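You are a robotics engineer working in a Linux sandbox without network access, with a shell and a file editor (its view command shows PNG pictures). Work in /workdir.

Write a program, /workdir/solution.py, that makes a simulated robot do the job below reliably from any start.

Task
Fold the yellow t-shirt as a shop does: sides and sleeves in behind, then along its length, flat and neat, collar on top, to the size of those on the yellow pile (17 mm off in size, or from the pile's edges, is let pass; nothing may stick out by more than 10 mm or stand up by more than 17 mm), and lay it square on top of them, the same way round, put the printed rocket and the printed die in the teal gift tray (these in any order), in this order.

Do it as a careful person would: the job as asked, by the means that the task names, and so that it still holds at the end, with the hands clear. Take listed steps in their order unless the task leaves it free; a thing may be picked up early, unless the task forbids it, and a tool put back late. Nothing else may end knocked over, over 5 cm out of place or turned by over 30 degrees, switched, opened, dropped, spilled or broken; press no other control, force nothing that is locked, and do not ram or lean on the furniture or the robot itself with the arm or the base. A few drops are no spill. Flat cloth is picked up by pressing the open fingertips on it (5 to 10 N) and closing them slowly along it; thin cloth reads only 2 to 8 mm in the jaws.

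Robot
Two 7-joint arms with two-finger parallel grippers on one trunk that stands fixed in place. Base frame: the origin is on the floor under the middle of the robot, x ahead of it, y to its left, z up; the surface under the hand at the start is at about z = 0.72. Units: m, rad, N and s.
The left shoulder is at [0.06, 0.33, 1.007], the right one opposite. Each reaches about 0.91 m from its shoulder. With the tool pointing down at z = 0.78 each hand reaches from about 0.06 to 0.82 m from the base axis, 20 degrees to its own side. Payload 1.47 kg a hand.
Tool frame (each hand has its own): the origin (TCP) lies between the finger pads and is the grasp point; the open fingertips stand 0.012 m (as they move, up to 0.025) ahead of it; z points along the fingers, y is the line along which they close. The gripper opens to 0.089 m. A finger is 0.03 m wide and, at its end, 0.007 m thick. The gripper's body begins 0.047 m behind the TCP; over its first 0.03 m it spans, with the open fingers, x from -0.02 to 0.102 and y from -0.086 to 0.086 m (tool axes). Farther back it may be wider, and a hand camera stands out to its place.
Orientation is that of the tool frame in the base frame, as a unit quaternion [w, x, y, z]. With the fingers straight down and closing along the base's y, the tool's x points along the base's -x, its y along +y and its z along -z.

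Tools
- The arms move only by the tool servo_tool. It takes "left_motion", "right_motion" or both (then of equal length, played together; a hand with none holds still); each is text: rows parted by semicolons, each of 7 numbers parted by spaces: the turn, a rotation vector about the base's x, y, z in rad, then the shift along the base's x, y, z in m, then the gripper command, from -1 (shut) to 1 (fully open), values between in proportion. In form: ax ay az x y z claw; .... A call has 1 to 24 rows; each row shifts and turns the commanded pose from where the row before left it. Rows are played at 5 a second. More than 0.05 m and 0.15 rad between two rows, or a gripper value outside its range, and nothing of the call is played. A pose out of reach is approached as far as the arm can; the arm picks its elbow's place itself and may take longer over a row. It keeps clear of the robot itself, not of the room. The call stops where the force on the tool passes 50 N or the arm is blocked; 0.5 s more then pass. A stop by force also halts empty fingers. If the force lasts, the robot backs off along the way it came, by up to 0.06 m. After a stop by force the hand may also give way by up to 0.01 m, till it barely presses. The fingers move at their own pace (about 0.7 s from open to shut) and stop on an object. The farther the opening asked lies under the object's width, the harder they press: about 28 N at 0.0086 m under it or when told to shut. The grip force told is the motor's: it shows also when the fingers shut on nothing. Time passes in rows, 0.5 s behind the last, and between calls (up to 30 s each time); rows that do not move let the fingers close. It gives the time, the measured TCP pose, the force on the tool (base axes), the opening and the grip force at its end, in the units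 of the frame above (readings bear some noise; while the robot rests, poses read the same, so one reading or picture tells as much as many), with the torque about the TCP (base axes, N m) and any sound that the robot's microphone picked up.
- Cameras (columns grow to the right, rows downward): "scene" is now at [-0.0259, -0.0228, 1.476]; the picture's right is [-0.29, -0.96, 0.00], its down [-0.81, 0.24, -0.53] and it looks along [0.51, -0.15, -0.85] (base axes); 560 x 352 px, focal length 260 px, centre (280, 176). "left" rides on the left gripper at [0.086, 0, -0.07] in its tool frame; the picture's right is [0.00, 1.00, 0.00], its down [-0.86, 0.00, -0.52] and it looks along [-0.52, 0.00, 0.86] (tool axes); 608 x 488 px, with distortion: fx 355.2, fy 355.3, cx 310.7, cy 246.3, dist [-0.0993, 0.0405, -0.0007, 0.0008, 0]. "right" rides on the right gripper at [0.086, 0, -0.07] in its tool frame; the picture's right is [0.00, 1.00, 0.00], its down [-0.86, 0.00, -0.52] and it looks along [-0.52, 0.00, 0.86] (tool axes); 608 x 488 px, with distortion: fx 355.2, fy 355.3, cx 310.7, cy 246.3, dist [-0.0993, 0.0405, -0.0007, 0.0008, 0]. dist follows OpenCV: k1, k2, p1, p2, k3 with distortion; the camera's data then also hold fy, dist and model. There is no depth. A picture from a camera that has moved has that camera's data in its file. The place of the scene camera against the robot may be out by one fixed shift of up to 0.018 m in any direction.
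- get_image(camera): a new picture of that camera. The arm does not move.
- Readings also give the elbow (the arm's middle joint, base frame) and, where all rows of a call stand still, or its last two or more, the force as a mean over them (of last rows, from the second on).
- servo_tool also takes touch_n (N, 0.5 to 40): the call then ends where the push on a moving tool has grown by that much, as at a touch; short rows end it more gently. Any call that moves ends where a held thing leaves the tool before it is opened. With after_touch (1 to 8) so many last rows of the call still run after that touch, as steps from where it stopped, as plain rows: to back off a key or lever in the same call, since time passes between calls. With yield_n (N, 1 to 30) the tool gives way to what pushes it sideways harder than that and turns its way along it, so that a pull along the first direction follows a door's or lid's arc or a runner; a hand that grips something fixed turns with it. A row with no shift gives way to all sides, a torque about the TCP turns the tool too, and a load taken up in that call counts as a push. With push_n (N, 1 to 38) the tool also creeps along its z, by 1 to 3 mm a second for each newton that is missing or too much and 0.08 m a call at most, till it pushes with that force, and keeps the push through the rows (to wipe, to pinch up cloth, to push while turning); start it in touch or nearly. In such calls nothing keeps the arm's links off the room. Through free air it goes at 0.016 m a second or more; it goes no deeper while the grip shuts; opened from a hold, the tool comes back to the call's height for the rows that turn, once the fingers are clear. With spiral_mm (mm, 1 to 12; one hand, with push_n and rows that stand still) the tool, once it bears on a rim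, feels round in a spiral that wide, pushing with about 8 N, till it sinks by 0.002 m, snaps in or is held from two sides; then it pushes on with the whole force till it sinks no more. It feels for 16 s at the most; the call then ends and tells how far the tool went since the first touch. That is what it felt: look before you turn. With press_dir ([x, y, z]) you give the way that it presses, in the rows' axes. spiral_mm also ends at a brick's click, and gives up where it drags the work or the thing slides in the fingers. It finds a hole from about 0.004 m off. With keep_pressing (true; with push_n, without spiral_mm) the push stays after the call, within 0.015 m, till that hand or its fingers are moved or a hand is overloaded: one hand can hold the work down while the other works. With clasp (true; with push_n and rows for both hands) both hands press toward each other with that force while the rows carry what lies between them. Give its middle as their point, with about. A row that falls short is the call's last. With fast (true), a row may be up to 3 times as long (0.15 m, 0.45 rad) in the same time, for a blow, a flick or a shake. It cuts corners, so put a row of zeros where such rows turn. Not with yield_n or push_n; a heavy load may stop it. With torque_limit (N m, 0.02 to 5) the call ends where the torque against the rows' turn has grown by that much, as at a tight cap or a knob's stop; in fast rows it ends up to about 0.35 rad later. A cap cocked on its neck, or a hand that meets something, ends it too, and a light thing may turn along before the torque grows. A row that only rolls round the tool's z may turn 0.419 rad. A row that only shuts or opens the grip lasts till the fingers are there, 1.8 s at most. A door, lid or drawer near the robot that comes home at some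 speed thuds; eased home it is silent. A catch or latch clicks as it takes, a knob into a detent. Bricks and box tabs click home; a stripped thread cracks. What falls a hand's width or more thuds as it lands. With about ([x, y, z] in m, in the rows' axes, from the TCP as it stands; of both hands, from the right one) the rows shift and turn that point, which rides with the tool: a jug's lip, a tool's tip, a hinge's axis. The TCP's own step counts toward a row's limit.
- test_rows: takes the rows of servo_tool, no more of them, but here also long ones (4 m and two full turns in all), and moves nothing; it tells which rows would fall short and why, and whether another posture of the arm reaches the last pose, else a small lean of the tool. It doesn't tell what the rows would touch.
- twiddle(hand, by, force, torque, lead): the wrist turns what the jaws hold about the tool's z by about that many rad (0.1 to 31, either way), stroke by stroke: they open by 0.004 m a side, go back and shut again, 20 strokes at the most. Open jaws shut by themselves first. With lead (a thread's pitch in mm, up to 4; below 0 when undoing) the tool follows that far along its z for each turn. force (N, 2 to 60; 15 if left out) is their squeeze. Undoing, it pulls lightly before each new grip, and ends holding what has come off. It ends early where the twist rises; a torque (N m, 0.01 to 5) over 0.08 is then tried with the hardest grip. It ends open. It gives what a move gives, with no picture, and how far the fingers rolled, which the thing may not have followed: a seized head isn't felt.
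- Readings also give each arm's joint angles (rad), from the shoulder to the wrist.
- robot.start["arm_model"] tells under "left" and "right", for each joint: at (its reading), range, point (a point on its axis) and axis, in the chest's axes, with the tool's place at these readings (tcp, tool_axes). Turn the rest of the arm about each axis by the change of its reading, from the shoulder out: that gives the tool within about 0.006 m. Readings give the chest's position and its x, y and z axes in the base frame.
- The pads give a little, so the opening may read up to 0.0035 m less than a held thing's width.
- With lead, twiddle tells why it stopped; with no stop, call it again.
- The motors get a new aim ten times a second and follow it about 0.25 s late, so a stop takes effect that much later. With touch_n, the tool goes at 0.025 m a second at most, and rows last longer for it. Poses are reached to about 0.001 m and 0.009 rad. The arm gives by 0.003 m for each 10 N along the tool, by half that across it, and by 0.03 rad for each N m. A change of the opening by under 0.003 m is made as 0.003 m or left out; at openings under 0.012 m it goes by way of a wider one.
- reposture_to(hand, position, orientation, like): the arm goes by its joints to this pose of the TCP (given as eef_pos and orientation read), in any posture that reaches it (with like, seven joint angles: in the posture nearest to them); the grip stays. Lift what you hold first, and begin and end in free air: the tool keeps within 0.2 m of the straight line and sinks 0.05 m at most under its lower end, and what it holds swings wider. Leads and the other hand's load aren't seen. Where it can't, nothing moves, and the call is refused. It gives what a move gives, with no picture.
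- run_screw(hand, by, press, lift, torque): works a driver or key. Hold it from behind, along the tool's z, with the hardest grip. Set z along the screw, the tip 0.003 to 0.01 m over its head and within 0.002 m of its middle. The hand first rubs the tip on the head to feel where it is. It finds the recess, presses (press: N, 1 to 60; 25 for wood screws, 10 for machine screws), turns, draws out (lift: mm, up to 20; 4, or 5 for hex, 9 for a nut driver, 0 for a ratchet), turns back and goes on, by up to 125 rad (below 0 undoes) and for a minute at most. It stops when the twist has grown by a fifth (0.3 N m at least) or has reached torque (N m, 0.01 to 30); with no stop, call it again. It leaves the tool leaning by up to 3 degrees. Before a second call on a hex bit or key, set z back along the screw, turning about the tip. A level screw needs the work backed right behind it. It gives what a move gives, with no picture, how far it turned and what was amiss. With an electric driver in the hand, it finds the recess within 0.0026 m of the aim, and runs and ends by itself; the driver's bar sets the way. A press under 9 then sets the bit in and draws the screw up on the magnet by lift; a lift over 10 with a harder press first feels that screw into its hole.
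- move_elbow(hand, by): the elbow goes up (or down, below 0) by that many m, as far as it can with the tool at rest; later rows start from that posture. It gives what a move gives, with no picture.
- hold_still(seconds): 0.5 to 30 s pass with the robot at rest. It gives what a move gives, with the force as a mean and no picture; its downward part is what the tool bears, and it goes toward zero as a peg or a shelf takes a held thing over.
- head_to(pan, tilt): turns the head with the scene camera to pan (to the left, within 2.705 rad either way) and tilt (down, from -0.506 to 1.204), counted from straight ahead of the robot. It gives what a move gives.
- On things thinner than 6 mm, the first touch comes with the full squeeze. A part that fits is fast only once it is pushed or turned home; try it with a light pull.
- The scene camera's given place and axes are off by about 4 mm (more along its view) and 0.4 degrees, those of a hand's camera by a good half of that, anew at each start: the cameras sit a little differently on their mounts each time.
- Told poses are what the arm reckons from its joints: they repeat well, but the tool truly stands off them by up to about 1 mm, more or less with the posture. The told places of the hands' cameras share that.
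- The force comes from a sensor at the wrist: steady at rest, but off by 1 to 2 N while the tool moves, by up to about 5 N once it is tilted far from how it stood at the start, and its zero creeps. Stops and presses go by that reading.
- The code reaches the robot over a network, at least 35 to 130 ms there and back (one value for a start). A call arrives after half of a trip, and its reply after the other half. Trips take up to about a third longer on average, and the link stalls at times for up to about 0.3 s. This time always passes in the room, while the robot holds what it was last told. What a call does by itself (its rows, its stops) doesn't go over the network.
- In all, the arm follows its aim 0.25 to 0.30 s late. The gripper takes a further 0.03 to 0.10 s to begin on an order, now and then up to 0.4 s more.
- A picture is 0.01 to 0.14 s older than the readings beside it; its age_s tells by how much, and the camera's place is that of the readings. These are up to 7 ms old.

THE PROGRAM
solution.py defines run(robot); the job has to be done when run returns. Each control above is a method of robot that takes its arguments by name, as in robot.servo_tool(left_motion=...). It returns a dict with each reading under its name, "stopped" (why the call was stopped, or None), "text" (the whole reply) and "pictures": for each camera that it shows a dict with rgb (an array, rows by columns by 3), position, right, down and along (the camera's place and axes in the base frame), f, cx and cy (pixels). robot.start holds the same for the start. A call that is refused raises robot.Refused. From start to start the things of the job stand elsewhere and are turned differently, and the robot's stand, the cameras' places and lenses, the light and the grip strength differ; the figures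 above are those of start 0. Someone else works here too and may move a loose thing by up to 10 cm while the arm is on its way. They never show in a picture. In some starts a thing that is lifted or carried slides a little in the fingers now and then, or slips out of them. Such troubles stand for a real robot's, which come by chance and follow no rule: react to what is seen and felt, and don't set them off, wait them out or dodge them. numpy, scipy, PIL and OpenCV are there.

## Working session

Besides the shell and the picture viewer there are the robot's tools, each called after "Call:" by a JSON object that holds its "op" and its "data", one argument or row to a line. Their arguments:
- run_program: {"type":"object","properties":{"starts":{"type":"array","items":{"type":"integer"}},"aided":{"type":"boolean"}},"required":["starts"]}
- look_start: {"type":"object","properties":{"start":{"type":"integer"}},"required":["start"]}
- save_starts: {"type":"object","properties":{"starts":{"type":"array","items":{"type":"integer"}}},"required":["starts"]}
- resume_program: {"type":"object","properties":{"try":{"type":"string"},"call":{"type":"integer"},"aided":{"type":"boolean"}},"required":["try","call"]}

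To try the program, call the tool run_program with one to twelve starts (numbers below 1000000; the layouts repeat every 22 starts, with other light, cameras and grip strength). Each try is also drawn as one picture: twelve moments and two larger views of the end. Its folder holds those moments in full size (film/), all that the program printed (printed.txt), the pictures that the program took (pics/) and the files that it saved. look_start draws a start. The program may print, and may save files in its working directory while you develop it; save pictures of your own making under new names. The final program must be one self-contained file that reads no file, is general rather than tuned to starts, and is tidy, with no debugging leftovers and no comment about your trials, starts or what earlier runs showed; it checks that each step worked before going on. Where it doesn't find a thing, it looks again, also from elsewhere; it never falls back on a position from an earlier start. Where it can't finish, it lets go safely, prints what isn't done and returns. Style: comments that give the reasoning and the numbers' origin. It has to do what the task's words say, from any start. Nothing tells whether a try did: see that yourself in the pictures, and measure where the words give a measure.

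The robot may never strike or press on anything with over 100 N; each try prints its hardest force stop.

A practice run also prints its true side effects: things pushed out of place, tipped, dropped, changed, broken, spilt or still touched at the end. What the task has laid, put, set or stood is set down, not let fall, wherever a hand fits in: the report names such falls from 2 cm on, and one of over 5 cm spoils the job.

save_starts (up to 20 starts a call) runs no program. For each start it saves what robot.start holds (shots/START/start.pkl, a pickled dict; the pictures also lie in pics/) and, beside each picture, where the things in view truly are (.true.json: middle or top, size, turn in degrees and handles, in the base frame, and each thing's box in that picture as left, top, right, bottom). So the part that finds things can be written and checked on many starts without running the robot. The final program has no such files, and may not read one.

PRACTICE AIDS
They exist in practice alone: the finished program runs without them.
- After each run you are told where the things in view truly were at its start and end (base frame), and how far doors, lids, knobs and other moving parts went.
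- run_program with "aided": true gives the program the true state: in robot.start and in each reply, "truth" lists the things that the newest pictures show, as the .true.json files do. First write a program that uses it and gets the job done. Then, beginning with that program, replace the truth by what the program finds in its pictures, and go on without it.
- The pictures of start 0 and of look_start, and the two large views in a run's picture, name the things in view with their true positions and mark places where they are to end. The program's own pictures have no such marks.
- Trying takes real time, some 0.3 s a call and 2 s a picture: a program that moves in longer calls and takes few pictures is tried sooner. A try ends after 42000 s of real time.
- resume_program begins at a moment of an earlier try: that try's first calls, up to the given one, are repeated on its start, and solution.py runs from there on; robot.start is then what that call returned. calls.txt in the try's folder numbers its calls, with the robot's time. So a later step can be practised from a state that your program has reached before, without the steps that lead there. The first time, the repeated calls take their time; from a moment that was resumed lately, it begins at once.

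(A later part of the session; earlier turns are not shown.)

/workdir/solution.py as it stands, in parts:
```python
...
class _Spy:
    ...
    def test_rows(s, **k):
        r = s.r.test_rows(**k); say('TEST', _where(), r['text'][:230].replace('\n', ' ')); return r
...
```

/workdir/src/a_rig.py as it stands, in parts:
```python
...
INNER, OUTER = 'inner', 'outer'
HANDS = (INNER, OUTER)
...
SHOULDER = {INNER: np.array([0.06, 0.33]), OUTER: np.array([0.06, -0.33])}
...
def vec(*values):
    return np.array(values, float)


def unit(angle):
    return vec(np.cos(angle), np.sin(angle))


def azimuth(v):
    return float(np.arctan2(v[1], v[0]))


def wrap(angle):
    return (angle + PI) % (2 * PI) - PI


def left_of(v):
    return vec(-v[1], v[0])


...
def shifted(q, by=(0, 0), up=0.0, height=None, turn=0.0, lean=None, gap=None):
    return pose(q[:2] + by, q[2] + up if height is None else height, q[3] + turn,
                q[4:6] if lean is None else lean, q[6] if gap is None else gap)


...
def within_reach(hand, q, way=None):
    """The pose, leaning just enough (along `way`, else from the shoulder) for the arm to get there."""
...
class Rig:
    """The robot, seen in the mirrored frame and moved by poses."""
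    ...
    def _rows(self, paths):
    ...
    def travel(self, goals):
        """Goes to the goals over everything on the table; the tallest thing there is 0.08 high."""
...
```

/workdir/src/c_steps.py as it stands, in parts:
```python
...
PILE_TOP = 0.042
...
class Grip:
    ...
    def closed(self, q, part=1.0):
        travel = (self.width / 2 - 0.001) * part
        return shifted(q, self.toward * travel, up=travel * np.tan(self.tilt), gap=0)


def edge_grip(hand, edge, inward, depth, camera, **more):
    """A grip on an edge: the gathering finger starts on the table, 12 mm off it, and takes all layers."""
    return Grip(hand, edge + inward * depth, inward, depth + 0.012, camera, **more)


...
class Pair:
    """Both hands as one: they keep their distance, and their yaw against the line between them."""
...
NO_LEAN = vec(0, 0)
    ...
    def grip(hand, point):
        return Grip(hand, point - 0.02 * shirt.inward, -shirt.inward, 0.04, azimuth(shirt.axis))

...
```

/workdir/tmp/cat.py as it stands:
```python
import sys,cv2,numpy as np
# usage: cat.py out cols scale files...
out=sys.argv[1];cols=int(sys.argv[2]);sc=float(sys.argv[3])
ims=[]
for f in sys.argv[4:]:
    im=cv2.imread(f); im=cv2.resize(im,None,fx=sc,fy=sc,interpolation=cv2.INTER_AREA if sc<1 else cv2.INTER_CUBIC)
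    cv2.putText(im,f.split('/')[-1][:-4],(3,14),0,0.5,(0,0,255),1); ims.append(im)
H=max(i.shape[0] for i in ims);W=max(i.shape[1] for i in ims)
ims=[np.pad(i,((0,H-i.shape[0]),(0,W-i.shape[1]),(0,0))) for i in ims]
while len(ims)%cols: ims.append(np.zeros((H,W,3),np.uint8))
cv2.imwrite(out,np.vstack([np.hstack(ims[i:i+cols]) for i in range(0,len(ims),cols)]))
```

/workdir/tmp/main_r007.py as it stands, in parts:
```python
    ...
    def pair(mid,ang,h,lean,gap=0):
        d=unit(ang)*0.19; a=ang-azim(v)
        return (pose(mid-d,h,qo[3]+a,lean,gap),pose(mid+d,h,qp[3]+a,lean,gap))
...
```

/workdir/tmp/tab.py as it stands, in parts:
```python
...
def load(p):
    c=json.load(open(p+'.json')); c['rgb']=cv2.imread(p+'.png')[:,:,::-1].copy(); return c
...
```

```bash
cd /workdir; for s in 2 7 11; do echo == $s; grep -n "lay_on_pile" -A3 runs/009_start$s/log.txt | grep -v "^--" | cut -c1-170 | sed 's/shirt_onto_pile.//' | tail -42; done
```

```text
== 2
182-      o [ 0.432  0.047  0.065 -2.876  0.042 -0.302] F=[0.4, 0.1, 0.1] o=0.0429 g=0.0
183:146.8  359 lay_on_pile.pinch n=2
184-      i [ 0.292  0.01   0.015  0.262  0.118 -0.284] F=[-0.3, 0.5, -0.7] o=0.0432 g=0.1
185-      o [ 0.432  0.048  0.016 -2.884  0.041 -0.298] F=[0.0, -0.1, 0.1] o=0.0429 g=0.1
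186:147.7  360 lay_on_pile.pinch n=1
187-      i [ 0.291  0.01   0.014  0.26   0.12  -0.284] F=[-0.1, 0.3, -1.0] o=0.0432 g=0.0
188-      o [ 0.432  0.048  0.015 -2.884  0.041 -0.298] F=[0.2, -0.1, 0.3] o=0.0429 g=0.1
189:149.7  364 lay_on_pile.pinch n=6
190-      i [ 0.297 -0.01   0.021  0.26   0.118 -0.282] F=[-0.1, 0.4, -0.7] o=0.0 g=21.3
191-      o [ 0.437  0.029  0.021 -2.884  0.041 -0.298] F=[0.1, -0.2, 0.1] o=0.0 g=22.9
192:150.6  367 lay_on_pile.pinch n=1
193-      i [ 0.297 -0.009  0.046  0.262  0.118 -0.282] F=[-0.3, 0.4, -0.8] o=0.0 g=21.0
194-      o [ 0.437  0.029  0.047 -2.884  0.038 -0.297] F=[0.0, -0.1, 0.2] o=0.0 g=22.7
195:157.2  383 lay_on_pile.carry n=19
196-      i [ 0.293 -0.256  0.282 -1.395 -0.    -0.031] F=[0.2, -0.1, 0.5] o=0.0 g=21.3
197-      o [ 0.319 -0.4    0.283 -4.54  -0.004  0.029] F=[0.0, -0.3, 0.4] o=0.0 g=22.7
198:159.5  389 lay_on_pile.carry n=10
199-      i [ 0.374 -0.241  0.19  -1.394 -0.006 -0.   ] F=[-0.4, -0.1, 0.0] o=0.0 g=21.5
200-      o [ 0.404 -0.384  0.188 -4.538  0.002 -0.001] F=[-0.2, -0.3, 0.3] o=0.0 g=22.3 
201-   TEXT ['right hand out of reach, approached as far as the arm can: row 4 (row 4: joint 7 at its end (1 is at the shoulder); short by 0.005 m and 0.0 rad)']
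202:160.5  391 lay_on_pile.carry n=6
203-      i [ 0.38  -0.239  0.186 -1.392 -0.003 -0.   ] F=[0.1, -0.1, 0.1] o=0.0 g=21.0
204-      o [ 0.43  -0.381  0.166 -4.538  0.    -0.003] F=[-0.3, -0.3, 0.3] o=0.0 g=22.7 
205-   TEXT ['right hand out of reach, approached as far as the arm can: row 1 (row 1: joint 7 at its end (1 is at the shoulder); short by 0.032 m and 0.0 rad)']
206:161.6  394 lay_on_pile.carry n=6
207-      i [ 0.385 -0.238  0.18  -1.384 -0.006 -0.001] F=[0.1, 0.1, -0.1] o=0.0 g=21.1
208-      o [ 0.446 -0.378  0.151 -4.538  0.002 -0.001] F=[0.2, -0.2, 0.0] o=0.0 g=22.9 
209-   TEXT ['right hand out of reach, approached as far as the arm can: row 1 (row 1: joint 7 at its end (1 is at the shoulder); short by 0.025 m and 0.0 rad)']
210:162.6  396 lay_on_pile.carry n=5
211-      i [ 0.39  -0.236  0.175 -1.384 -0.006 -0.001] F=[-0.3, -0.1, -0.1] o=0.0 g=20.8
212-      o [ 0.465 -0.374  0.133 -4.538  0.002 -0.001] F=[-0.1, -0.5, -0.1] o=0.0 g=22.6 
213-   TEXT ['right hand out of reach, approached as far as the arm can: row 1 (row 1: joint 7 at its end (1 is at the shoulder); short by 0.034 m and 0.017 rad)']
214:163.6  399 lay_on_pile.carry n=4
215-      i [ 0.395 -0.235  0.171 -1.375 -0.006 -0.011] F=[-0.2, -0.1, 0.1] o=0.0 g=20.8
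216-      o [ 0.481 -0.371  0.114 -4.538  0.    -0.003] F=[0.0, -0.2, 0.1] o=0.0 g=22.4 
217-   TEXT ['right hand out of reach, approached as far as the arm can: row 1 (row 1: joint 7 at its end (1 is at the shoulder); short by 0.034 m and 0.0 rad)']
222:    lay_on_pile(rig, outline, box, pile)
223-    ~~~~~~~~~~~^^^^^^^^^^^^^^^^^^^^^^^^^
224:  File "solution.py", line 934, in lay_on_pile
225-    carry(rig, pair.paths((top + way * 0.005, PILE_TOP + hang + 0.005, angle, NO_LEAN, 0),
226-    ~~~~~^^^^^^^^^^^^^^^^^^^^^^^^^^^^^^^^^^^^^^^^^^^^^^^^^^^^^^^^^^^^^^^^^^^^^^^^^^^^^^^^^
227-                          (top + way * hang * 0.55, PILE_TOP + hang * 0.6, angle, NO_LEAN, 0),
== 7
187-      o [ 0.452 -0.153  0.14  -2.88   0.043 -0.298] F=[0.5, 0.6, -0.2] o=0.0452 g=0.1
188:145.4  378 lay_on_pile.hover n=4
189-      i [ 0.311 -0.089  0.065  0.266  0.118 -0.278] F=[0.1, -0.5, 0.0] o=0.0433 g=0.1
190-      o [ 0.452 -0.052  0.065 -2.88   0.04  -0.303] F=[0.7, 0.5, 0.1] o=0.0452 g=0.1
191:146.4  380 lay_on_pile.pinch n=2
192-      i [ 0.311 -0.089  0.015  0.258  0.115 -0.281] F=[-0.3, 0.0, -0.2] o=0.0433 g=0.1
193-      o [ 0.452 -0.052  0.015 -2.878  0.036 -0.303] F=[0.3, 0.4, 0.0] o=0.0452 g=0.1
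194:147.3  382 lay_on_pile.pinch n=1
195-      i [ 0.312 -0.089  0.015  0.258  0.117 -0.28 ] F=[-0.2, -0.2, 0.5] o=0.0433 g=0.0
196-      o [ 0.452 -0.052  0.015 -2.878  0.036 -0.303] F=[0.4, 0.2, -0.4] o=0.0452 g=0.1
197:149.1  386 lay_on_pile.pinch n=6
198-      i [ 0.316 -0.109  0.021  0.26   0.118 -0.28 ] F=[-0.3, -0.2, -0.2] o=0.0 g=20.8
199-      o [ 0.458 -0.072  0.021 -2.88   0.04  -0.303] F=[0.3, 0.1, -0.3] o=0.0 g=20.9
200:149.9  388 lay_on_pile.pinch n=1
201-      i [ 0.317 -0.108  0.046  0.26   0.118 -0.28 ] F=[0.0, 0.2, 0.1] o=0.0 g=20.7
202-      o [ 0.458 -0.072  0.045 -2.88   0.038 -0.301] F=[0.7, 0.1, 0.0] o=0.0 g=20.9
203:153.0  396 lay_on_pile.carry n=20
204-      i [ 0.333 -0.165  0.211  0.11   0.151 -0.008] F=[0.0, -0.1, 0.3] o=0.0 g=21.1
205-      o [ 0.479 -0.155  0.218 -3.033 -0.146 -0.036] F=[0.4, -0.1, -0.2] o=0.0 g=20.6 
206-   TEXT ['left hand out of reach, approached as far as the arm can: row 6 (row 6: the arm would meet the other arm; short by 0.008 m and 0.017 rad)']
207:154.0  399 lay_on_pile.carry n=15
208-      i [ 0.336 -0.176  0.237  0.078  0.152 -0.   ] F=[0.1, -0.2, -0.1] o=0.0 g=20.9
209-      o [ 0.484 -0.172  0.254 -3.083 -0.146 -0.008] F=[0.3, 0.0, -0.5] o=0.0 g=21.2 
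210-   TEXT ['left hand out of reach, approached as far as the arm can: row 2 (row 2: the arm would meet the other arm; short by 0.016 m and 0.017 rad)']
211:156.2  406 lay_on_pile.carry n=13
212-      i [ 0.414 -0.221  0.278 -0.646  0.073 -0.046] F=[0.4, -0.7, -0.1] o=0.0 g=20.6
213-      o [ 0.535 -0.332  0.283 -3.909 -0.06   0.059] F=[0.3, -0.1, 0.1] o=0.0 g=21.0 
214-   TEXT ['left hand out of reach, approached as far as the arm can: row 7 (row 7: the arm is stretched; short by 0.015 m and 0.105 rad)']
215:158.0  412 lay_on_pile.carry n=7
216-      i [ 0.432 -0.232  0.278 -0.749  0.101 -0.1  ] F=[-0.6, -0.4, 0.6] o=0.0 g=20.9
217-      o [ 0.543 -0.362  0.283 -4.063 -0.047  0.054] F=[0.1, 0.1, 0.0] o=0.0 g=20.8 
218-   TEXT ['left hand out of reach, approached as far as the arm can: row 2 (row 2: the arm is stretched; short by 0.022 m and 0.122 rad)']
219:158.9  415 lay_on_pile.carry n=6
220-      i [ 0.441 -0.239  0.279 -0.809  0.12  -0.127] F=[-0.1, 0.2, -0.3] o=0.0 g=20.8
221-      o [ 0.546 -0.375  0.282 -4.13  -0.039  0.046] F=[0.5, 0.2, 0.0] o=0.0 g=21.0 
222-   TEXT ['left hand out of reach, approached as far as the arm can: row 1 (row 1: the arm is stretched; short by 0.01 m and 0.052 rad)']
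227:    lay_on_pile(rig, outline, box, pile)
228-    ~~~~~~~~~~~^^^^^^^^^^^^^^^^^^^^^^^^^
229:  File "solution.py", line 929, in lay_on_pile
230-    carry(rig, pair.paths((pair.middle + along * 0.01, 0.08, pair.angle, along * 0.1, 0.15),
231-    ~~~~~^^^^^^^^^^^^^^^^^^^^^^^^^^^^^^^^^^^^^^^^^^^^^^^^^^^^^^^^^^^^^^^^^^^^^^^^^^^^^^^^^^^
232-                          (lifted, clear - 0.03, pair.angle - 0.2, NO_LEAN, 0.15),
== 11
171-      o [ 0.473 -0.123  0.139 -2.967  0.014 -0.301] F=[0.0, -0.8, -0.1] o=0.0444 g=0.1
172:125.4  311 lay_on_pile.hover n=4
173-      i [ 0.33  -0.048  0.065  0.172  0.085 -0.289] F=[0.0, -0.2, 0.0] o=0.044 g=0.0
174-      o [ 0.473 -0.023  0.066 -2.967  0.011 -0.305] F=[0.1, -0.8, -0.3] o=0.0444 g=0.1
175:127.2  316 lay_on_pile.pinch n=2
176-      i [ 0.329 -0.048  0.016  0.178  0.097 -0.29 ] F=[-0.2, -0.3, 0.3] o=0.044 g=0.1
177-      o [ 0.474 -0.024  0.015 -2.967  0.01  -0.303] F=[-0.3, -0.7, 0.3] o=0.0444 g=0.1
178:128.0  318 lay_on_pile.pinch n=1
179-      i [ 0.329 -0.048  0.016  0.178  0.097 -0.29 ] F=[-0.1, -0.1, -0.1] o=0.044 g=0.0
180-      o [ 0.474 -0.024  0.015 -2.969  0.01  -0.301] F=[-0.1, -0.8, 0.3] o=0.0444 g=0.1
181:129.8  322 lay_on_pile.pinch n=6
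182-      i [ 0.332 -0.068  0.021  0.178  0.097 -0.29 ] F=[0.2, 0.0, 0.2] o=0.0 g=16.4
183-      o [ 0.477 -0.044  0.021 -2.969  0.01  -0.303] F=[-0.1, -0.8, -0.3] o=0.0 g=15.0
184:130.6  324 lay_on_pile.pinch n=1
185-      i [ 0.333 -0.068  0.046  0.18   0.096 -0.287] F=[0.1, -0.2, 0.0] o=0.0 g=15.8
186-      o [ 0.477 -0.044  0.046 -2.969  0.01  -0.301] F=[-0.4, -1.1, -0.1] o=0.0 g=14.9
187:135.5  338 lay_on_pile.carry n=20
188-      i [ 0.485 -0.224  0.283 -1.008  0.14  -0.173] F=[-0.1, -0.1, -0.1] o=0.0 g=16.4
189-      o [ 0.568 -0.363  0.283 -4.248 -0.037  0.044] F=[-0.7, 0.3, 0.4] o=0.0 g=14.8 
190-   TEXT ['left hand out of reach, approached as far as the arm can: row 17 (row 17: joint 7 at its end (1 is at the shoulder); short by 0.022 m and 0.105 rad)']
191:137.1  343 lay_on_pile.carry n=4
192-      i [ 0.487 -0.225  0.282 -1.016  0.147 -0.176] F=[-0.1, -0.2, 0.4] o=0.0 g=16.0
193-      o [ 0.567 -0.363  0.284 -4.247 -0.026  0.042] F=[-0.2, 0.1, -0.2] o=0.0 g=14.8 
194-   TEXT ['left hand out of reach, approached as far as the arm can: row 1 (row 1: joint 7 at its end (1 is at the shoulder); short by 0.02 m and 0.105 rad)']
195:138.3  347 lay_on_pile.carry n=4
196-      i [ 0.491 -0.228  0.281 -1.036  0.157 -0.191] F=[-0.3, -0.7, 0.2] o=0.0 g=16.6
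197-      o [ 0.571 -0.376  0.283 -4.307 -0.023  0.041] F=[-0.3, 0.3, 0.1] o=0.0 g=14.7 
198-   TEXT ['left hand out of reach, approached as far as the arm can: row 1 (row 1: joint 7 at its end (1 is at the shoulder); short by 0.017 m and 0.087 rad)']
199:139.2  351 lay_on_pile.carry n=4
200-      i [ 0.497 -0.232  0.281 -1.063  0.169 -0.211] F=[0.0, -0.4, -0.1] o=0.0 g=15.9
201-      o [ 0.575 -0.388  0.283 -4.365 -0.017  0.041] F=[-0.6, 0.3, -0.8] o=0.0 g=14.4 
202-   TEXT ['left hand out of reach, approached as far as the arm can: row 1 (row 1: joint 7 at its end (1 is at the shoulder); short by 0.014 m and 0.07 rad)']
203:140.2  353 lay_on_pile.carry n=4
204-      i [ 0.504 -0.237  0.281 -1.097  0.193 -0.235] F=[0.8, 0.4, 0.9] o=0.0 g=16.0
205-      o [ 0.578 -0.397  0.283 -4.411 -0.015  0.043] F=[-0.4, 0.6, 0.0] o=0.0 g=15.0 
206-   TEXT ['left hand out of reach, approached as far as the arm can: row 1 (row 1: joint 7 at its end (1 is at the shoulder); short by 0.011 m and 0.052 rad)']
211:    lay_on_pile(rig, outline, box, pile)
212-    ~~~~~~~~~~~^^^^^^^^^^^^^^^^^^^^^^^^^
213:  File "solution.py", line 929, in lay_on_pile
214-    carry(rig, pair.paths((pair.middle + along * 0.01, 0.08, pair.angle, along * 0.1, 0.15),
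215-    ~~~~~^^^^^^^^^^^^^^^^^^^^^^^^^^^^^^^^^^^^^^^^^^^^^^^^^^^^^^^^^^^^^^^^^^^^^^^^^^^^^^^^^^^
216-                          (lifted, clear - 0.03, pair.angle - 0.2, NO_LEAN, 0.15),
```

```bash
cd /workdir; for s in 2 7 17 16 11 4; do echo == $s; grep -B3 -E "TEXT" runs/009_start$s/log.txt | grep -v "^--" | sed 's/shirt_onto_pile.//' | cut -c1-200 | awk '/lay_on_pile/{exit} {print}'; done; python3 - <<'E'
import pickle
d=pickle.load(open('shots/0/start.pkl','rb'))
import json
print(json.dumps(d['arm_model'],default=lambda o:o.tolist())[:2500])
E
```

```text
== 2
== 7
 50.2  143 turn_over.carry n=17
      i [ 0.358 -0.153  0.037  3.102  0.004 -0.098] F=[0.4, -0.1, -0.2] o=0.0 g=20.5
      o [ 0.74  -0.168  0.05  -3.182  0.     0.006] F=[0.0, 0.1, 0.2] o=0.0 g=22.7 
   TEXT ['left hand out of reach, approached as far as the arm can: row 2 (row 2: the arm would meet the other arm; short by 0.012 m and 0.087 rad)']
 51.1  147 turn_over.carry n=16
      i [ 0.359 -0.152  0.038  3.102  0.006 -0.09 ] F=[-0.1, 0.2, 0.1] o=0.0 g=20.9
      o [ 0.741 -0.167  0.05  -3.182 -0.002 -0.004] F=[0.2, -0.1, -0.1] o=0.0 g=22.4 
   TEXT ['left hand out of reach, approached as far as the arm can: row 1 (row 1: the arm would meet the other arm; short by 0.013 m and 0.087 rad)']
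 53.4  157 turn_over.carry n=15
      i [ 0.42  -0.099  0.312  2.612  0.218 -0.086] F=[0.1, 0.1, -0.2] o=0.0 g=20.9
      o [ 0.743 -0.284  0.297 -3.642  0.21  -0.083] F=[0.0, 0.0, 0.1] o=0.0 g=22.3 
   TEXT ['right hand out of reach, approached as far as the arm can: row 7 (row 7: the arm is stretched; short by 0.017 m and 0.035 rad)']
== 17
 55.1  155 turn_over.carry n=19
      i [ 0.426 -0.148  0.311  2.61   0.218 -0.084] F=[0.5, 0.1, 0.1] o=0.0 g=21.3
      o [ 0.749 -0.332  0.291 -3.64   0.207 -0.082] F=[0.0, 0.1, 0.3] o=0.0 g=20.3 
   TEXT ['left hand out of reach, approached as far as the arm can: row 11 (row 11: the arm is stretched; short by 0.021 m and 0.035 rad)']
 56.9  160 turn_over.carry n=9
      i [ 0.43  -0.144  0.33   2.576  0.229 -0.089] F=[0.1, 0.2, 0.1] o=0.0 g=20.9
      o [ 0.748 -0.335  0.296 -3.648  0.21  -0.085] F=[0.2, 0.3, 0.8] o=0.0 g=20.3 
   TEXT ['left hand out of reach, approached as far as the arm can: row 1 (row 1: the arm is stretched; short by 0.028 m and 0.052 rad)']
== 16
 47.8  133 turn_over.carry n=17
      i [ 0.398  0.009  0.353  2.543  0.248 -0.095] F=[-0.1, 0.2, 0.2] o=0.0 g=22.3
      o [ 0.713 -0.197  0.325 -3.693  0.223 -0.094] F=[-0.1, -0.2, 0.2] o=0.0 g=22.0 
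   TEXT ['left hand out of reach, approached as far as the arm can: row 9 (row 9: the arm is stretched; short by 0.03 m and 0.052 rad)']
== 11
 37.6  115 turn_over.carry n=17
      i [ 0.418 -0.064  0.352  2.539  0.249 -0.098] F=[-0.1, 0.0, -0.2] o=0.0 g=16.8
      o [ 0.731 -0.266  0.323 -3.684  0.23  -0.087] F=[-0.5, -0.5, -0.5] o=0.0 g=14.4 
   TEXT ['right hand out of reach, approached as far as the arm can: row 9 (row 9: the arm is stretched; short by 0.032 m and 0.07 rad)']
== 4
 50.5  145 turn_over.carry n=18
      i [ 0.424 -0.127  0.311  2.61   0.222 -0.085] F=[0.0, 0.0, 0.0] o=0.0 g=21.6
      o [ 0.75  -0.309  0.285 -3.623  0.199 -0.082] F=[0.1, 0.3, -0.1] o=0.0 g=21.5 
   TEXT ['left hand out of reach, approached as far as the arm can: row 10 (row 10: the arm is stretched; short by 0.03 m and 0.052 rad)']
 52.2  150 turn_over.carry n=9
      i [ 0.428 -0.123  0.332  2.578  0.235 -0.095] F=[0.2, 0.0, -0.1] o=0.0 g=21.1
      o [ 0.748 -0.311  0.291 -3.634  0.202 -0.076] F=[0.0, 0.5, -0.1] o=0.0 g=21.5 
   TEXT ['left hand out of reach, approached as far as the arm can: row 1 (row 1: the arm is stretched; short by 0.028 m and 0.052 rad)']
{"left": {"at": [0.70162, -0.16092, -0.2166, 2.09789, -0.03613, 1.20096, -2.63929], "range": [[-3.05433, 3.05433], [-2.02458, 2.05949], [-3.05433, 3.05433], [-0.05236, 3.15905], [-3.05433, 3.05433], [-1.65806, 3.10669], [-3.05433, 3.05433]], "point": [[0.06, 0.33, 0.0], [0.06, 0.33, 0.0], [0.0241, 0.3603, 0.2892], [0.0701, 0.3363, 0.2974], [0.3761, 0.1719, 0.2459], [0.3761, 0.1719, 0.2459], [0.4428, 0.1354, 0.1489]], "axis": [[0.0, 0.0, -1.0], [0.6454, 0.7638, 0.0], [0.1224, -0.1034, -0.9871], [0.4683, 0.8829, -0.0344], [-0.8179, 0.4479, 0.3612], [0.48, 0.8772, -0.0007], [0.0002, 0.0007, 1.0]], "slides": [false, false, false,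 false, false, false, false], "tcp": [0.4427, 0.1353, -0.0009], "tool_axes": [[-1.0, -0.0015, 0.0002], [-0.0015, 1.0, -0.0007], [-0.0002, -0.0007, -1.0]]}, "right": {"at": [1.49034, -0.39706, -0.8765, 1.98549, -0.30665, 1.42593, -2.44137], "range": [[-3.05433, 3.05433], [-2.02458, 2.05949], [-3.05433, 3.05433], [-0.05236, 3.15905], [-3.05433, 3.05433], [-1.65806, 3.10669], [-3.05433, 3.05433]], "point": [[0.06, -0.33, 0.0], [0.06, -0.33, 0.0], [0.0509, -0.4429, 0.2702], [0.0936, -0.4153, 0.2832], [0.3761, -0.208, 0.3066], [0.3761, -0.208, 0.3066], [0.4343, -0.1593, 0.2096]], "axis": [[0.0, 0.0, 1.0], [-0.9968, 0.0805, 0.0], [-0.0311, -0.3854, 0.9222], [-0.5808, 0.7579, 0.2972], [0.7571, 0.637, -0.1451], [-0.644, 0.765, -0.0016], [0.0004, -0.0018, -1.0]], "slides": [false, false, false, false, false, false, false], "tcp": [0.4343, -0.1595, 0.0598], "tool_axes": [[-1.0, 0.0004, -0.0004], [0.0004, 1.0, -0.0018], [0.0004, -0.0018, -1.0]]}}
```

```bash
cd /workdir
cat > tmp/x10.py <<'E'

def run(robot):
    import itertools, re
    rig = Rig(robot)
    log = open('log.txt', 'w')
    import os
    START = int(os.getcwd().split('start')[-1])
    option = ['B', 'out', 'out', 'out'][START % 4]; twist = [0, 0.0, 0.3, 0.55][START % 4]
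    along = unit(np.radians(-77)); away = left_of(along)
    camera = {INNER: azimuth(away if option == 'B' else -away), OUTER: azimuth(away)}
    for y0 in (0.03, -0.03, -0.09):
        mid = vec(0.385, y0)
        def mk(splay):
            edges = {INNER: mid - away * 0.08, OUTER: mid + away * 0.08}
            return {hand: edge_grip(hand, edges[hand], along, 0.03, camera[hand], tilt=0.3, thickness=0.018,
                                 lean=away * splay * (1 if hand == INNER else -1)) for hand in HANDS}
        grips = mk(0.1)
        rig.travel({hand: shifted(grip.pose, (0, 0.12 * np.sign(SHOULDER[hand][1])), height=0.14) for hand, grip in grips.items()})
        for facing, splay, sx, ang in itertools.product((1, -1), (0.04, 0.12, 0.2), (0.42, 0.46), (5, 20)):
            grips = mk(splay)
            held = {h: g.closed(g.pose) for h, g in grips.items()}
            old = dict(rig.aim); rig.aim.update(held); pair = Pair(rig); rig.aim.update(old)
            length = 0.225; hang = length - 0.018
            collar = unit(np.radians(ang)) * facing; middle = vec(sx, y0 - 0.335)
            way = -collar; angle = azimuth(left_of(collar) * -facing)
            end = middle + way * (length / 2 - 0.012); top = end - way * (hang + 0.01)
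            clear = PILE_TOP + hang + 0.03
            lifted = pair.middle + along * 0.04
            turn = wrap(angle - pair.angle)
            paths = pair.paths((pair.middle + along * 0.01, 0.08, pair.angle, along * 0.15, splay),
                          (lifted, clear - 0.02, pair.angle - 0.15, NO_LEAN, splay),
                          (lifted + 0.4 * (top - lifted), clear, pair.angle + 0.7 * turn, NO_LEAN, splay),
                          (top, clear, angle, NO_LEAN, splay),
                          (top + way * hang * 0.55, PILE_TOP + hang * 0.6, angle, NO_LEAN, splay),
                          (end, PILE_TOP + 0.018, angle, NO_LEAN, splay))
            paths[INNER] = [shifted(q, turn=twist * k) for q, k in zip(paths[INNER], (0, 0, 0.5, 1, 1, 1))]
            paths = {h: [shifted(grips[h].pose, height=0.11), grips[h].pose, held[h]] + [within_reach(h, q) for q in p] for h, p in paths.items()}
            t = robot.test_rows(**rig._rows(paths))['text']
            bad = 'ok' if 'fall short' not in t else t.replace('\n', ' ')[:330]
            print(y0, facing, splay, sx, ang, 'lean', np.round(paths[INNER][6][4:6], 2), np.round(paths[INNER][8][4:6], 2), bad, file=log, flush=True)
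E
cp solution.py tmp/sol_r009.py; cat src/a_rig.py src/b_vision.py src/c_steps.py tmp/x10.py > solution.py
```

```text
(no output)
```

Call:
{"op": "run_program", "data": {
  "starts": [0,1,18,19],
  "aided": true
}}

```text
start 0: the program ran to its end; ended at 13 s after 76 calls; force stops 0; side effects: none; picture: runs/010_start0/film.png
truly, at the start (base frame, m): yellow t-shirt middle [0.594, -0.193, 0.722], its own corners (two of the hem, then the upper outer ends) [[0.35, -0.046, 0.722], [0.377, -0.377, 0.722], [0.728, -0.436, 0.723], [0.689, 0.067, 0.723]], the middle of its top edge [0.796, -0.177, 0.722], 100% lying open; printed rocket middle [0.399, 0.188, 0.751], turned -85.0 degrees; teal gift tray top [0.536, 0.112, 0.724], turned -99.0 degrees; printed die middle [0.361, 0.057, 0.734], turned -140.0 degrees; teal gift tray middle [0.536, 0.112, 0.735], turned -99.0 degrees
truly, at the end (base frame, m): yellow t-shirt middle [0.594, -0.193, 0.722], its own corners (two of the hem, then the upper outer ends) [[0.35, -0.046, 0.722], [0.377, -0.377, 0.722], [0.728, -0.436, 0.723], [0.689, 0.067, 0.723]], the middle of its top edge [0.796, -0.177, 0.722], 100% lying open; printed rocket middle [0.399, 0.188, 0.751], turned -85.0 degrees; teal gift tray top [0.536, 0.112, 0.724], turned -99.0 degrees; printed die middle [0.361, 0.057, 0.734], turned -140.0 degrees; teal gift tray middle [0.536, 0.112, 0.735], turned -99.0 degrees; folded yellow t-shirt middle [0.497, -0.616, 0.751], turned -88.0 degrees; folded yellow t-shirt middle [0.507, -0.612, 0.73], turned -91.0 degrees

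start 1: the program ran to its end; ended at 15 s after 75 calls; force stops 0; side effects: none; picture: runs/010_start1/film.png
truly, at the start (base frame, m): yellow t-shirt middle [0.563, -0.206, 0.722], its own corners (two of the hem, then the upper outer ends) [[0.33, -0.041, 0.722], [0.333, -0.374, 0.722], [0.68, -0.457, 0.723], [0.676, 0.047, 0.723]], the middle of its top edge [0.766, -0.204, 0.722], 100% lying open; printed rocket middle [0.331, 0.102, 0.751], turned -175.0 degrees; teal gift tray top [0.494, 0.213, 0.724], turned -99.0 degrees; printed die middle [0.455, 0.04, 0.734], turned -179.0 degrees; teal gift tray middle [0.494, 0.213, 0.735], turned -99.0 degrees
truly, at the end (base frame, m): yellow t-shirt middle [0.563, -0.206, 0.722], its own corners (two of the hem, then the upper outer ends) [[0.33, -0.041, 0.722], [0.333, -0.374, 0.722], [0.68, -0.457, 0.723], [0.676, 0.047, 0.723]], the middle of its top edge [0.766, -0.204, 0.722], 100% lying open; printed rocket middle [0.331, 0.102, 0.751], turned -175.0 degrees; teal gift tray top [0.494, 0.213, 0.724], turned -99.0 degrees; printed die middle [0.455, 0.04, 0.734], turned -179.0 degrees; teal gift tray middle [0.494, 0.213, 0.735], turned -99.0 degrees; folded yellow t-shirt middle [0.513, -0.597, 0.751], turned -93.0 degrees; folded yellow t-shirt middle [0.523, -0.597, 0.73], turned -96.0 degrees

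start 18: the program ran to its end; ended at 17 s after 75 calls; force stops 0; side effects: none; picture: runs/010_start18/film.png
truly, at the start (base frame, m): yellow t-shirt middle [0.496, -0.15, 0.722], its own corners (two of the hem, then the upper outer ends) [[0.265, 0.017, 0.722], [0.265, -0.316, 0.722], [0.611, -0.402, 0.723], [0.611, 0.103, 0.723]], the middle of its top edge [0.699, -0.15, 0.722], 100% lying open; printed rocket middle [0.262, 0.197, 0.751], turned 175.0 degrees; teal gift tray top [0.453, 0.156, 0.724], turned -103.0 degrees; printed die middle [0.341, 0.052, 0.734], turned -80.0 degrees; teal gift tray middle [0.453, 0.156, 0.735], turned -103.0 degrees
truly, at the end (base frame, m): yellow t-shirt middle [0.496, -0.15, 0.722], its own corners (two of the hem, then the upper outer ends) [[0.265, 0.017, 0.722], [0.265, -0.316, 0.722], [0.611, -0.402, 0.723], [0.611, 0.103, 0.723]], the middle of its top edge [0.699, -0.15, 0.722], 100% lying open; printed rocket middle [0.262, 0.197, 0.751], turned 175.0 degrees; teal gift tray top [0.453, 0.156, 0.724], turned -103.0 degrees; printed die middle [0.341, 0.052, 0.734], turned -80.0 degrees; teal gift tray middle [0.453, 0.156, 0.735], turned -103.0 degrees; folded yellow t-shirt middle [0.472, -0.544, 0.751], turned -87.0 degrees; folded yellow t-shirt middle [0.482, -0.538, 0.73], turned -90.0 degrees

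start 19: the program ran to its end; ended at 13 s after 75 calls; force stops 0; side effects: none; picture: runs/010_start19/film.png
truly, at the start (base frame, m): yellow t-shirt middle [0.55, -0.247, 0.722], its own corners (two of the hem, then the upper outer ends) [[0.319, -0.08, 0.722], [0.318, -0.413, 0.722], [0.665, -0.499, 0.723], [0.665, 0.005, 0.723]], the middle of its top edge [0.753, -0.247, 0.722], 100% lying open; printed rocket middle [0.404, 0.224, 0.751], turned -169.0 degrees; teal gift tray top [0.703, 0.107, 0.724], turned -124.0 degrees; printed die middle [0.571, 0.123, 0.734], turned 48.0 degrees; teal gift tray middle [0.703, 0.107, 0.735], turned -124.0 degrees
truly, at the end (base frame, m): yellow t-shirt middle [0.55, -0.247, 0.722], its own corners (two of the hem, then the upper outer ends) [[0.319, -0.08, 0.722], [0.318, -0.413, 0.722], [0.665, -0.499, 0.723], [0.665, 0.005, 0.723]], the middle of its top edge [0.753, -0.247, 0.722], 100% lying open; printed rocket middle [0.404, 0.224, 0.751], turned -169.0 degrees; teal gift tray top [0.703, 0.107, 0.724], turned -124.0 degrees; printed die middle [0.571, 0.123, 0.734], turned 48.0 degrees; teal gift tray middle [0.703, 0.107, 0.735], turned -124.0 degrees
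```

```bash
cd /workdir; for s in 0 1 18 19; do echo == $s $(grep -c " ok$" runs/010_start$s/log.txt); done; grep -v " ok$" runs/010_start0/log.txt | head -5; grep -v " ok$" runs/010_start19/log.txt | head -8
```

```text
== 0 48
== 1 16
== 18 18
== 19 56
-0.03 1 0.2 0.42 5 lean [ 0.15 -0.37] [ 0.02 -0.2 ] left hand would fall short: row 5 (row 5: the arm would meet the other arm; short by 0.035 m and 0.035 rad; another posture of the arm reaches the last pose)
-0.03 1 0.2 0.42 20 lean [ 0.12 -0.25] [ 0.07 -0.19] left hand would fall short: row 5 (row 5: the arm would meet the other arm; short by 0.035 m and 0.035 rad; another posture of the arm reaches the last pose)
-0.03 1 0.2 0.46 5 lean [ 0.22 -0.44] [ 0.02 -0.2 ] left hand would fall short: row 5 (row 5: the arm would meet the other arm; short by 0.035 m and 0.035 rad; another posture of the arm reaches the last pose)
-0.03 1 0.2 0.46 20 lean [ 0.17 -0.31] [ 0.07 -0.19] left hand would fall short: row 5 (row 5: the arm would meet the other arm; short by 0.035 m and 0.035 rad; another posture of the arm reaches the last pose)
-0.03 -1 0.2 0.42 5 lean [ 0.02 -0.2 ] [ 0.03 -0.22] left hand would fall short: row 5 (row 5: the arm would meet the other arm; short by 0.035 m and 0.035 rad; no clear posture reaches the last pose from here)
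-0.09 1 0.12 0.42 5 lean [ 0.28 -0.5 ] [ 0.01 -0.12] left hand would fall short: row 5 (row 5: the arm would meet the other arm; short by 0.014 m and 0.017 rad; another posture of the arm reaches the last pose)
-0.09 1 0.12 0.42 20 lean [ 0.22 -0.38] [ 0.06 -0.17] left hand would fall short: row 5 (row 5: the arm would meet the other arm; short by 0.014 m and 0.017 rad; another posture of the arm reaches the last pose)
-0.09 1 0.12 0.46 5 lean [ 0.35 -0.56] [ 0.03 -0.16] left hand would fall short: row 5 (row 5: the arm would meet the other arm; short by 0.014 m and 0.017 rad; another posture of the arm reaches the last pose)
-0.09 1 0.12 0.46 20 lean [ 0.28 -0.43] [ 0.08 -0.22] left hand would fall short: row 5 (row 5: the arm would meet the other arm; short by 0.014 m and 0.017 rad; another posture of the arm reaches the last pose)
-0.09 1 0.2 0.42 5 lean [ 0.25 -0.53] [ 0.02 -0.2 ] left hand would fall short: row 5 (row 5: the arm would meet the other arm; short by 0.025 m and 0.035 rad; another posture of the arm reaches the last pose)
-0.09 1 0.2 0.42 20 lean [ 0.2  -0.39] [ 0.07 -0.19] left hand would fall short: row 5 (row 5: the arm would meet the other arm; short by 0.025 m and 0.035 rad; another posture of the arm reaches the last pose)
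-0.09 1 0.2 0.46 5 lean [ 0.32 -0.6 ] [ 0.02 -0.2 ] left hand would fall short: row 5 (row 5: the arm would meet the other arm; short by 0.025 m and 0.035 rad; another posture of the arm reaches the last pose)
-0.09 1 0.2 0.46 20 lean [ 0.26 -0.44] [ 0.08 -0.23] left hand would fall short: row 5 (row 5: the arm would meet the other arm; short by 0.025 m and 0.035 rad; another posture of the arm reaches the last pose)
```

```bash
cd /workdir; for s in 0 19; do echo == $s; awk '{k=$1" "$2" "$3; n[k]++; if($NF=="ok") ok[k]++} END{for(k in n) print k, ok[k]+0"/"n[k]}' runs/010_start$s/log.txt | sort | tr '\n' ';'; echo; done; grep " 0.04 " runs/010_start0/log.txt | cut -c1-200
```

```text
== 0
-0.03 -1 0.04 4/4;-0.03 -1 0.12 4/4;-0.03 -1 0.2 0/4;-0.03 1 0.04 4/4;-0.03 1 0.12 4/4;-0.03 1 0.2 0/4;-0.09 -1 0.04 4/4;-0.09 -1 0.12 0/4;-0.09 -1 0.2 0/4;-0.09 1 0.04 4/4;-0.09 1 0.12 0/4;-0.09 1 0.2 0/4;0.03 -1 0.04 4/4;0.03 -1 0.12 4/4;0.03 -1 0.2 4/4;0.03 1 0.04 4/4;0.03 1 0.12 4/4;0.03 1 0.2 4/4;
== 19
-0.03 -1 0.04 4/4;-0.03 -1 0.12 4/4;-0.03 -1 0.2 4/4;-0.03 1 0.04 4/4;-0.03 1 0.12 4/4;-0.03 1 0.2 4/4;-0.09 -1 0.04 4/4;-0.09 -1 0.12 0/4;-0.09 -1 0.2 0/4;-0.09 1 0.04 4/4;-0.09 1 0.12 0/4;-0.09 1 0.2 0/4;0.03 -1 0.04 4/4;0.03 -1 0.12 4/4;0.03 -1 0.2 4/4;0.03 1 0.04 4/4;0.03 1 0.12 4/4;0.03 1 0.2 4/4;
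0.03 1 0.04 0.42 5 lean [ 0.13 -0.19] [ 0.   -0.04] ok
0.03 1 0.04 0.42 20 lean [ 0.07 -0.1 ] [ 0.01 -0.04] ok
0.03 1 0.04 0.46 5 lean [ 0.19 -0.24] [ 0.   -0.04] ok
0.03 1 0.04 0.46 20 lean [ 0.12 -0.15] [ 0.01 -0.04] ok
0.03 1 0.12 0.42 20 lean [ 0.04 -0.11] [ 0.04 -0.11] ok
0.03 1 0.12 0.46 20 lean [ 0.1  -0.17] [ 0.04 -0.11] ok
0.03 -1 0.04 0.42 5 lean [ 0.   -0.04] [ 0.   -0.04] ok
0.03 -1 0.04 0.42 20 lean [ 0.01 -0.04] [ 0.01 -0.04] ok
0.03 -1 0.04 0.46 5 lean [ 0.   -0.04] [ 0.06 -0.1 ] ok
0.03 -1 0.04 0.46 20 lean [ 0.01 -0.04] [ 0.01 -0.04] ok
0.03 -1 0.12 0.42 20 lean [ 0.04 -0.11] [ 0.04 -0.11] ok
0.03 -1 0.12 0.46 20 lean [ 0.04 -0.11] [ 0.04 -0.11] ok
-0.03 1 0.04 0.42 5 lean [ 0.22 -0.32] [ 0.   -0.04] ok
-0.03 1 0.04 0.42 20 lean [ 0.15 -0.21] [ 0.01 -0.04] ok
-0.03 1 0.04 0.46 5 lean [ 0.29 -0.38] [ 0.   -0.04] ok
-0.03 1 0.04 0.46 20 lean [ 0.22 -0.28] [ 0.01 -0.04] ok
-0.03 1 0.12 0.42 20 lean [ 0.13 -0.22] [ 0.04 -0.11] ok
-0.03 1 0.12 0.46 20 lean [ 0.19 -0.3 ] [ 0.04 -0.11] ok
-0.03 -1 0.04 0.42 5 lean [ 0.01 -0.06] [ 0.1  -0.17] ok
-0.03 -1 0.04 0.42 20 lean [ 0.05 -0.15] [ 0.04 -0.07] ok
-0.03 -1 0.04 0.46 5 lean [ 0.04 -0.11] [ 0.17 -0.24] ok
-0.03 -1 0.04 0.46 20 lean [ 0.07 -0.19] [ 0.09 -0.13] ok
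-0.03 -1 0.12 0.42 20 lean [ 0.05 -0.15] [ 0.04 -0.11] ok
-0.09 1 0.04 0.42 5 lean [ 0.31 -0.48] [ 0.02 -0.1 ] ok
-0.09 1 0.04 0.42 20 lean [ 0.24 -0.37] [ 0.06 -0.17] ok
-0.09 1 0.04 0.46 5 lean [ 0.39 -0.55] [ 0.04 -0.13] ok
-0.09 1 0.04 0.46 20 lean [ 0.3  -0.42] [ 0.09 -0.22] ok
-0.09 -1 0.04 0.42 5 lean [ 0.08 -0.25] [ 0.21 -0.34] ok
-0.09 -1 0.04 0.42 20 lean [ 0.1  -0.32] [ 0.14 -0.22] ok
-0.09 -1 0.04 0.46 5 lean [ 0.1  -0.28] [ 0.29 -0.43] ok
-0.09 -1 0.04 0.46 20 lean [ 0.13 -0.36] [ 0.2 -0.3] ok
-0.09 -1 0.2 0.42 5 lean [ 0.04 -0.26] [ 0.14 -0.38] left hand would fall short: row 5 (row 5: the arm would meet the other arm; short by 0.035 m and 0.035 rad; no clear posture reaches the last pose 
```

```bash
cd /workdir; ls runs/009_start2/*.png runs/009_start7/*.png | tr '\n' ' '; python3 tmp/cat.py tmp/o.png 3 0.8 runs/009_start2/p0[678]*.png runs/009_start17/p0[678]*.png runs/009_start11/p0[678]*.png; python3 - <<'E'
import json
d=json.load(open('/workdir/runs/009_start2/'+[f for f in __import__('os').listdir('/workdir/runs/009_start2') if f.startswith('p06') and f.endswith('json')][0]))
for t in d['truth']: print(t)
E
```

```text
runs/009_start2/film.png runs/009_start2/p01_shirt_onto_pile.png runs/009_start2/p02_shirt_onto_pile.png runs/009_start2/p03_shirt_onto_pile.png runs/009_start2/p04_shirt_onto_pile.png runs/009_start2/p05_shirt_onto_pile.png runs/009_start2/p06_shirt_onto_pile.png runs/009_start2/p07_shirt_onto_pile.png runs/009_start2/p08_shirt_onto_pile.png runs/009_start7/film.png runs/009_start7/p01_shirt_onto_pile.png runs/009_start7/p02_shirt_onto_pile.png runs/009_start7/p03_shirt_onto_pile.png runs/009_start7/p04_shirt_onto_pile.png runs/009_start7/p05_shirt_onto_pile.png runs/009_start7/p06_shirt_onto_pile.png runs/009_start7/p07_shirt_onto_pile.png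 {'name': 'yellow t-shirt', 'centre': [0.59, 0.104, 0.722], 'corners': [[0.821, -0.063, 0.722], [0.822, 0.27, 0.722], [0.476, 0.356, 0.723], [0.475, -0.148, 0.723]], 'top_z': 0.729, 'own_corners': [[0.821, -0.063, 0.722], [0.822, 0.27, 0.722], [0.476, 0.356, 0.723], [0.475, -0.148, 0.723]], 'lies_open': 1.0, 'neck': [0.387, 0.104, 0.722]}
{'name': 'printed rocket', 'centre': [0.675, -0.381, 0.751], 'size': [0.037, 0.041, 0.062], 'yaw': -133.0, 'tilt': 0, 'foot_top_z': [0.72, 0.782]}
{'name': 'teal gift tray', 'top': [0.494, -0.249, 0.724], 'size': [0.1, 0.14], 'yaw': 72.0}
{'name': 'printed die', 'centre': [0.7, -0.171, 0.734], 'size': [0.028, 0.028, 0.028], 'yaw': 22.0, 'tilt': 0, 'foot_top_z': [0.72, 0.748]}
{'name': 'teal gift tray', 'centre': [0.494, -0.249, 0.735], 'size': [0.11, 0.15, 0.03], 'yaw': 72.0, 'tilt': 0, 'foot_top_z': [0.72, 0.75]}
{'name': 'folded yellow t-shirt', 'centre': [0.712, 0.476, 0.751], 'size': [0.189, 0.229, 0.021], 'yaw': 118.0, 'tilt': 0, 'foot_top_z': [0.741, 0.762]}
{'name': 'folded yellow t-shirt', 'centre': [0.705, 0.472, 0.73], 'size': [0.189, 0.229, 0.021], 'yaw': 116.0, 'tilt': 0, 'foot_top_z': [0.718, 0.742]}
```

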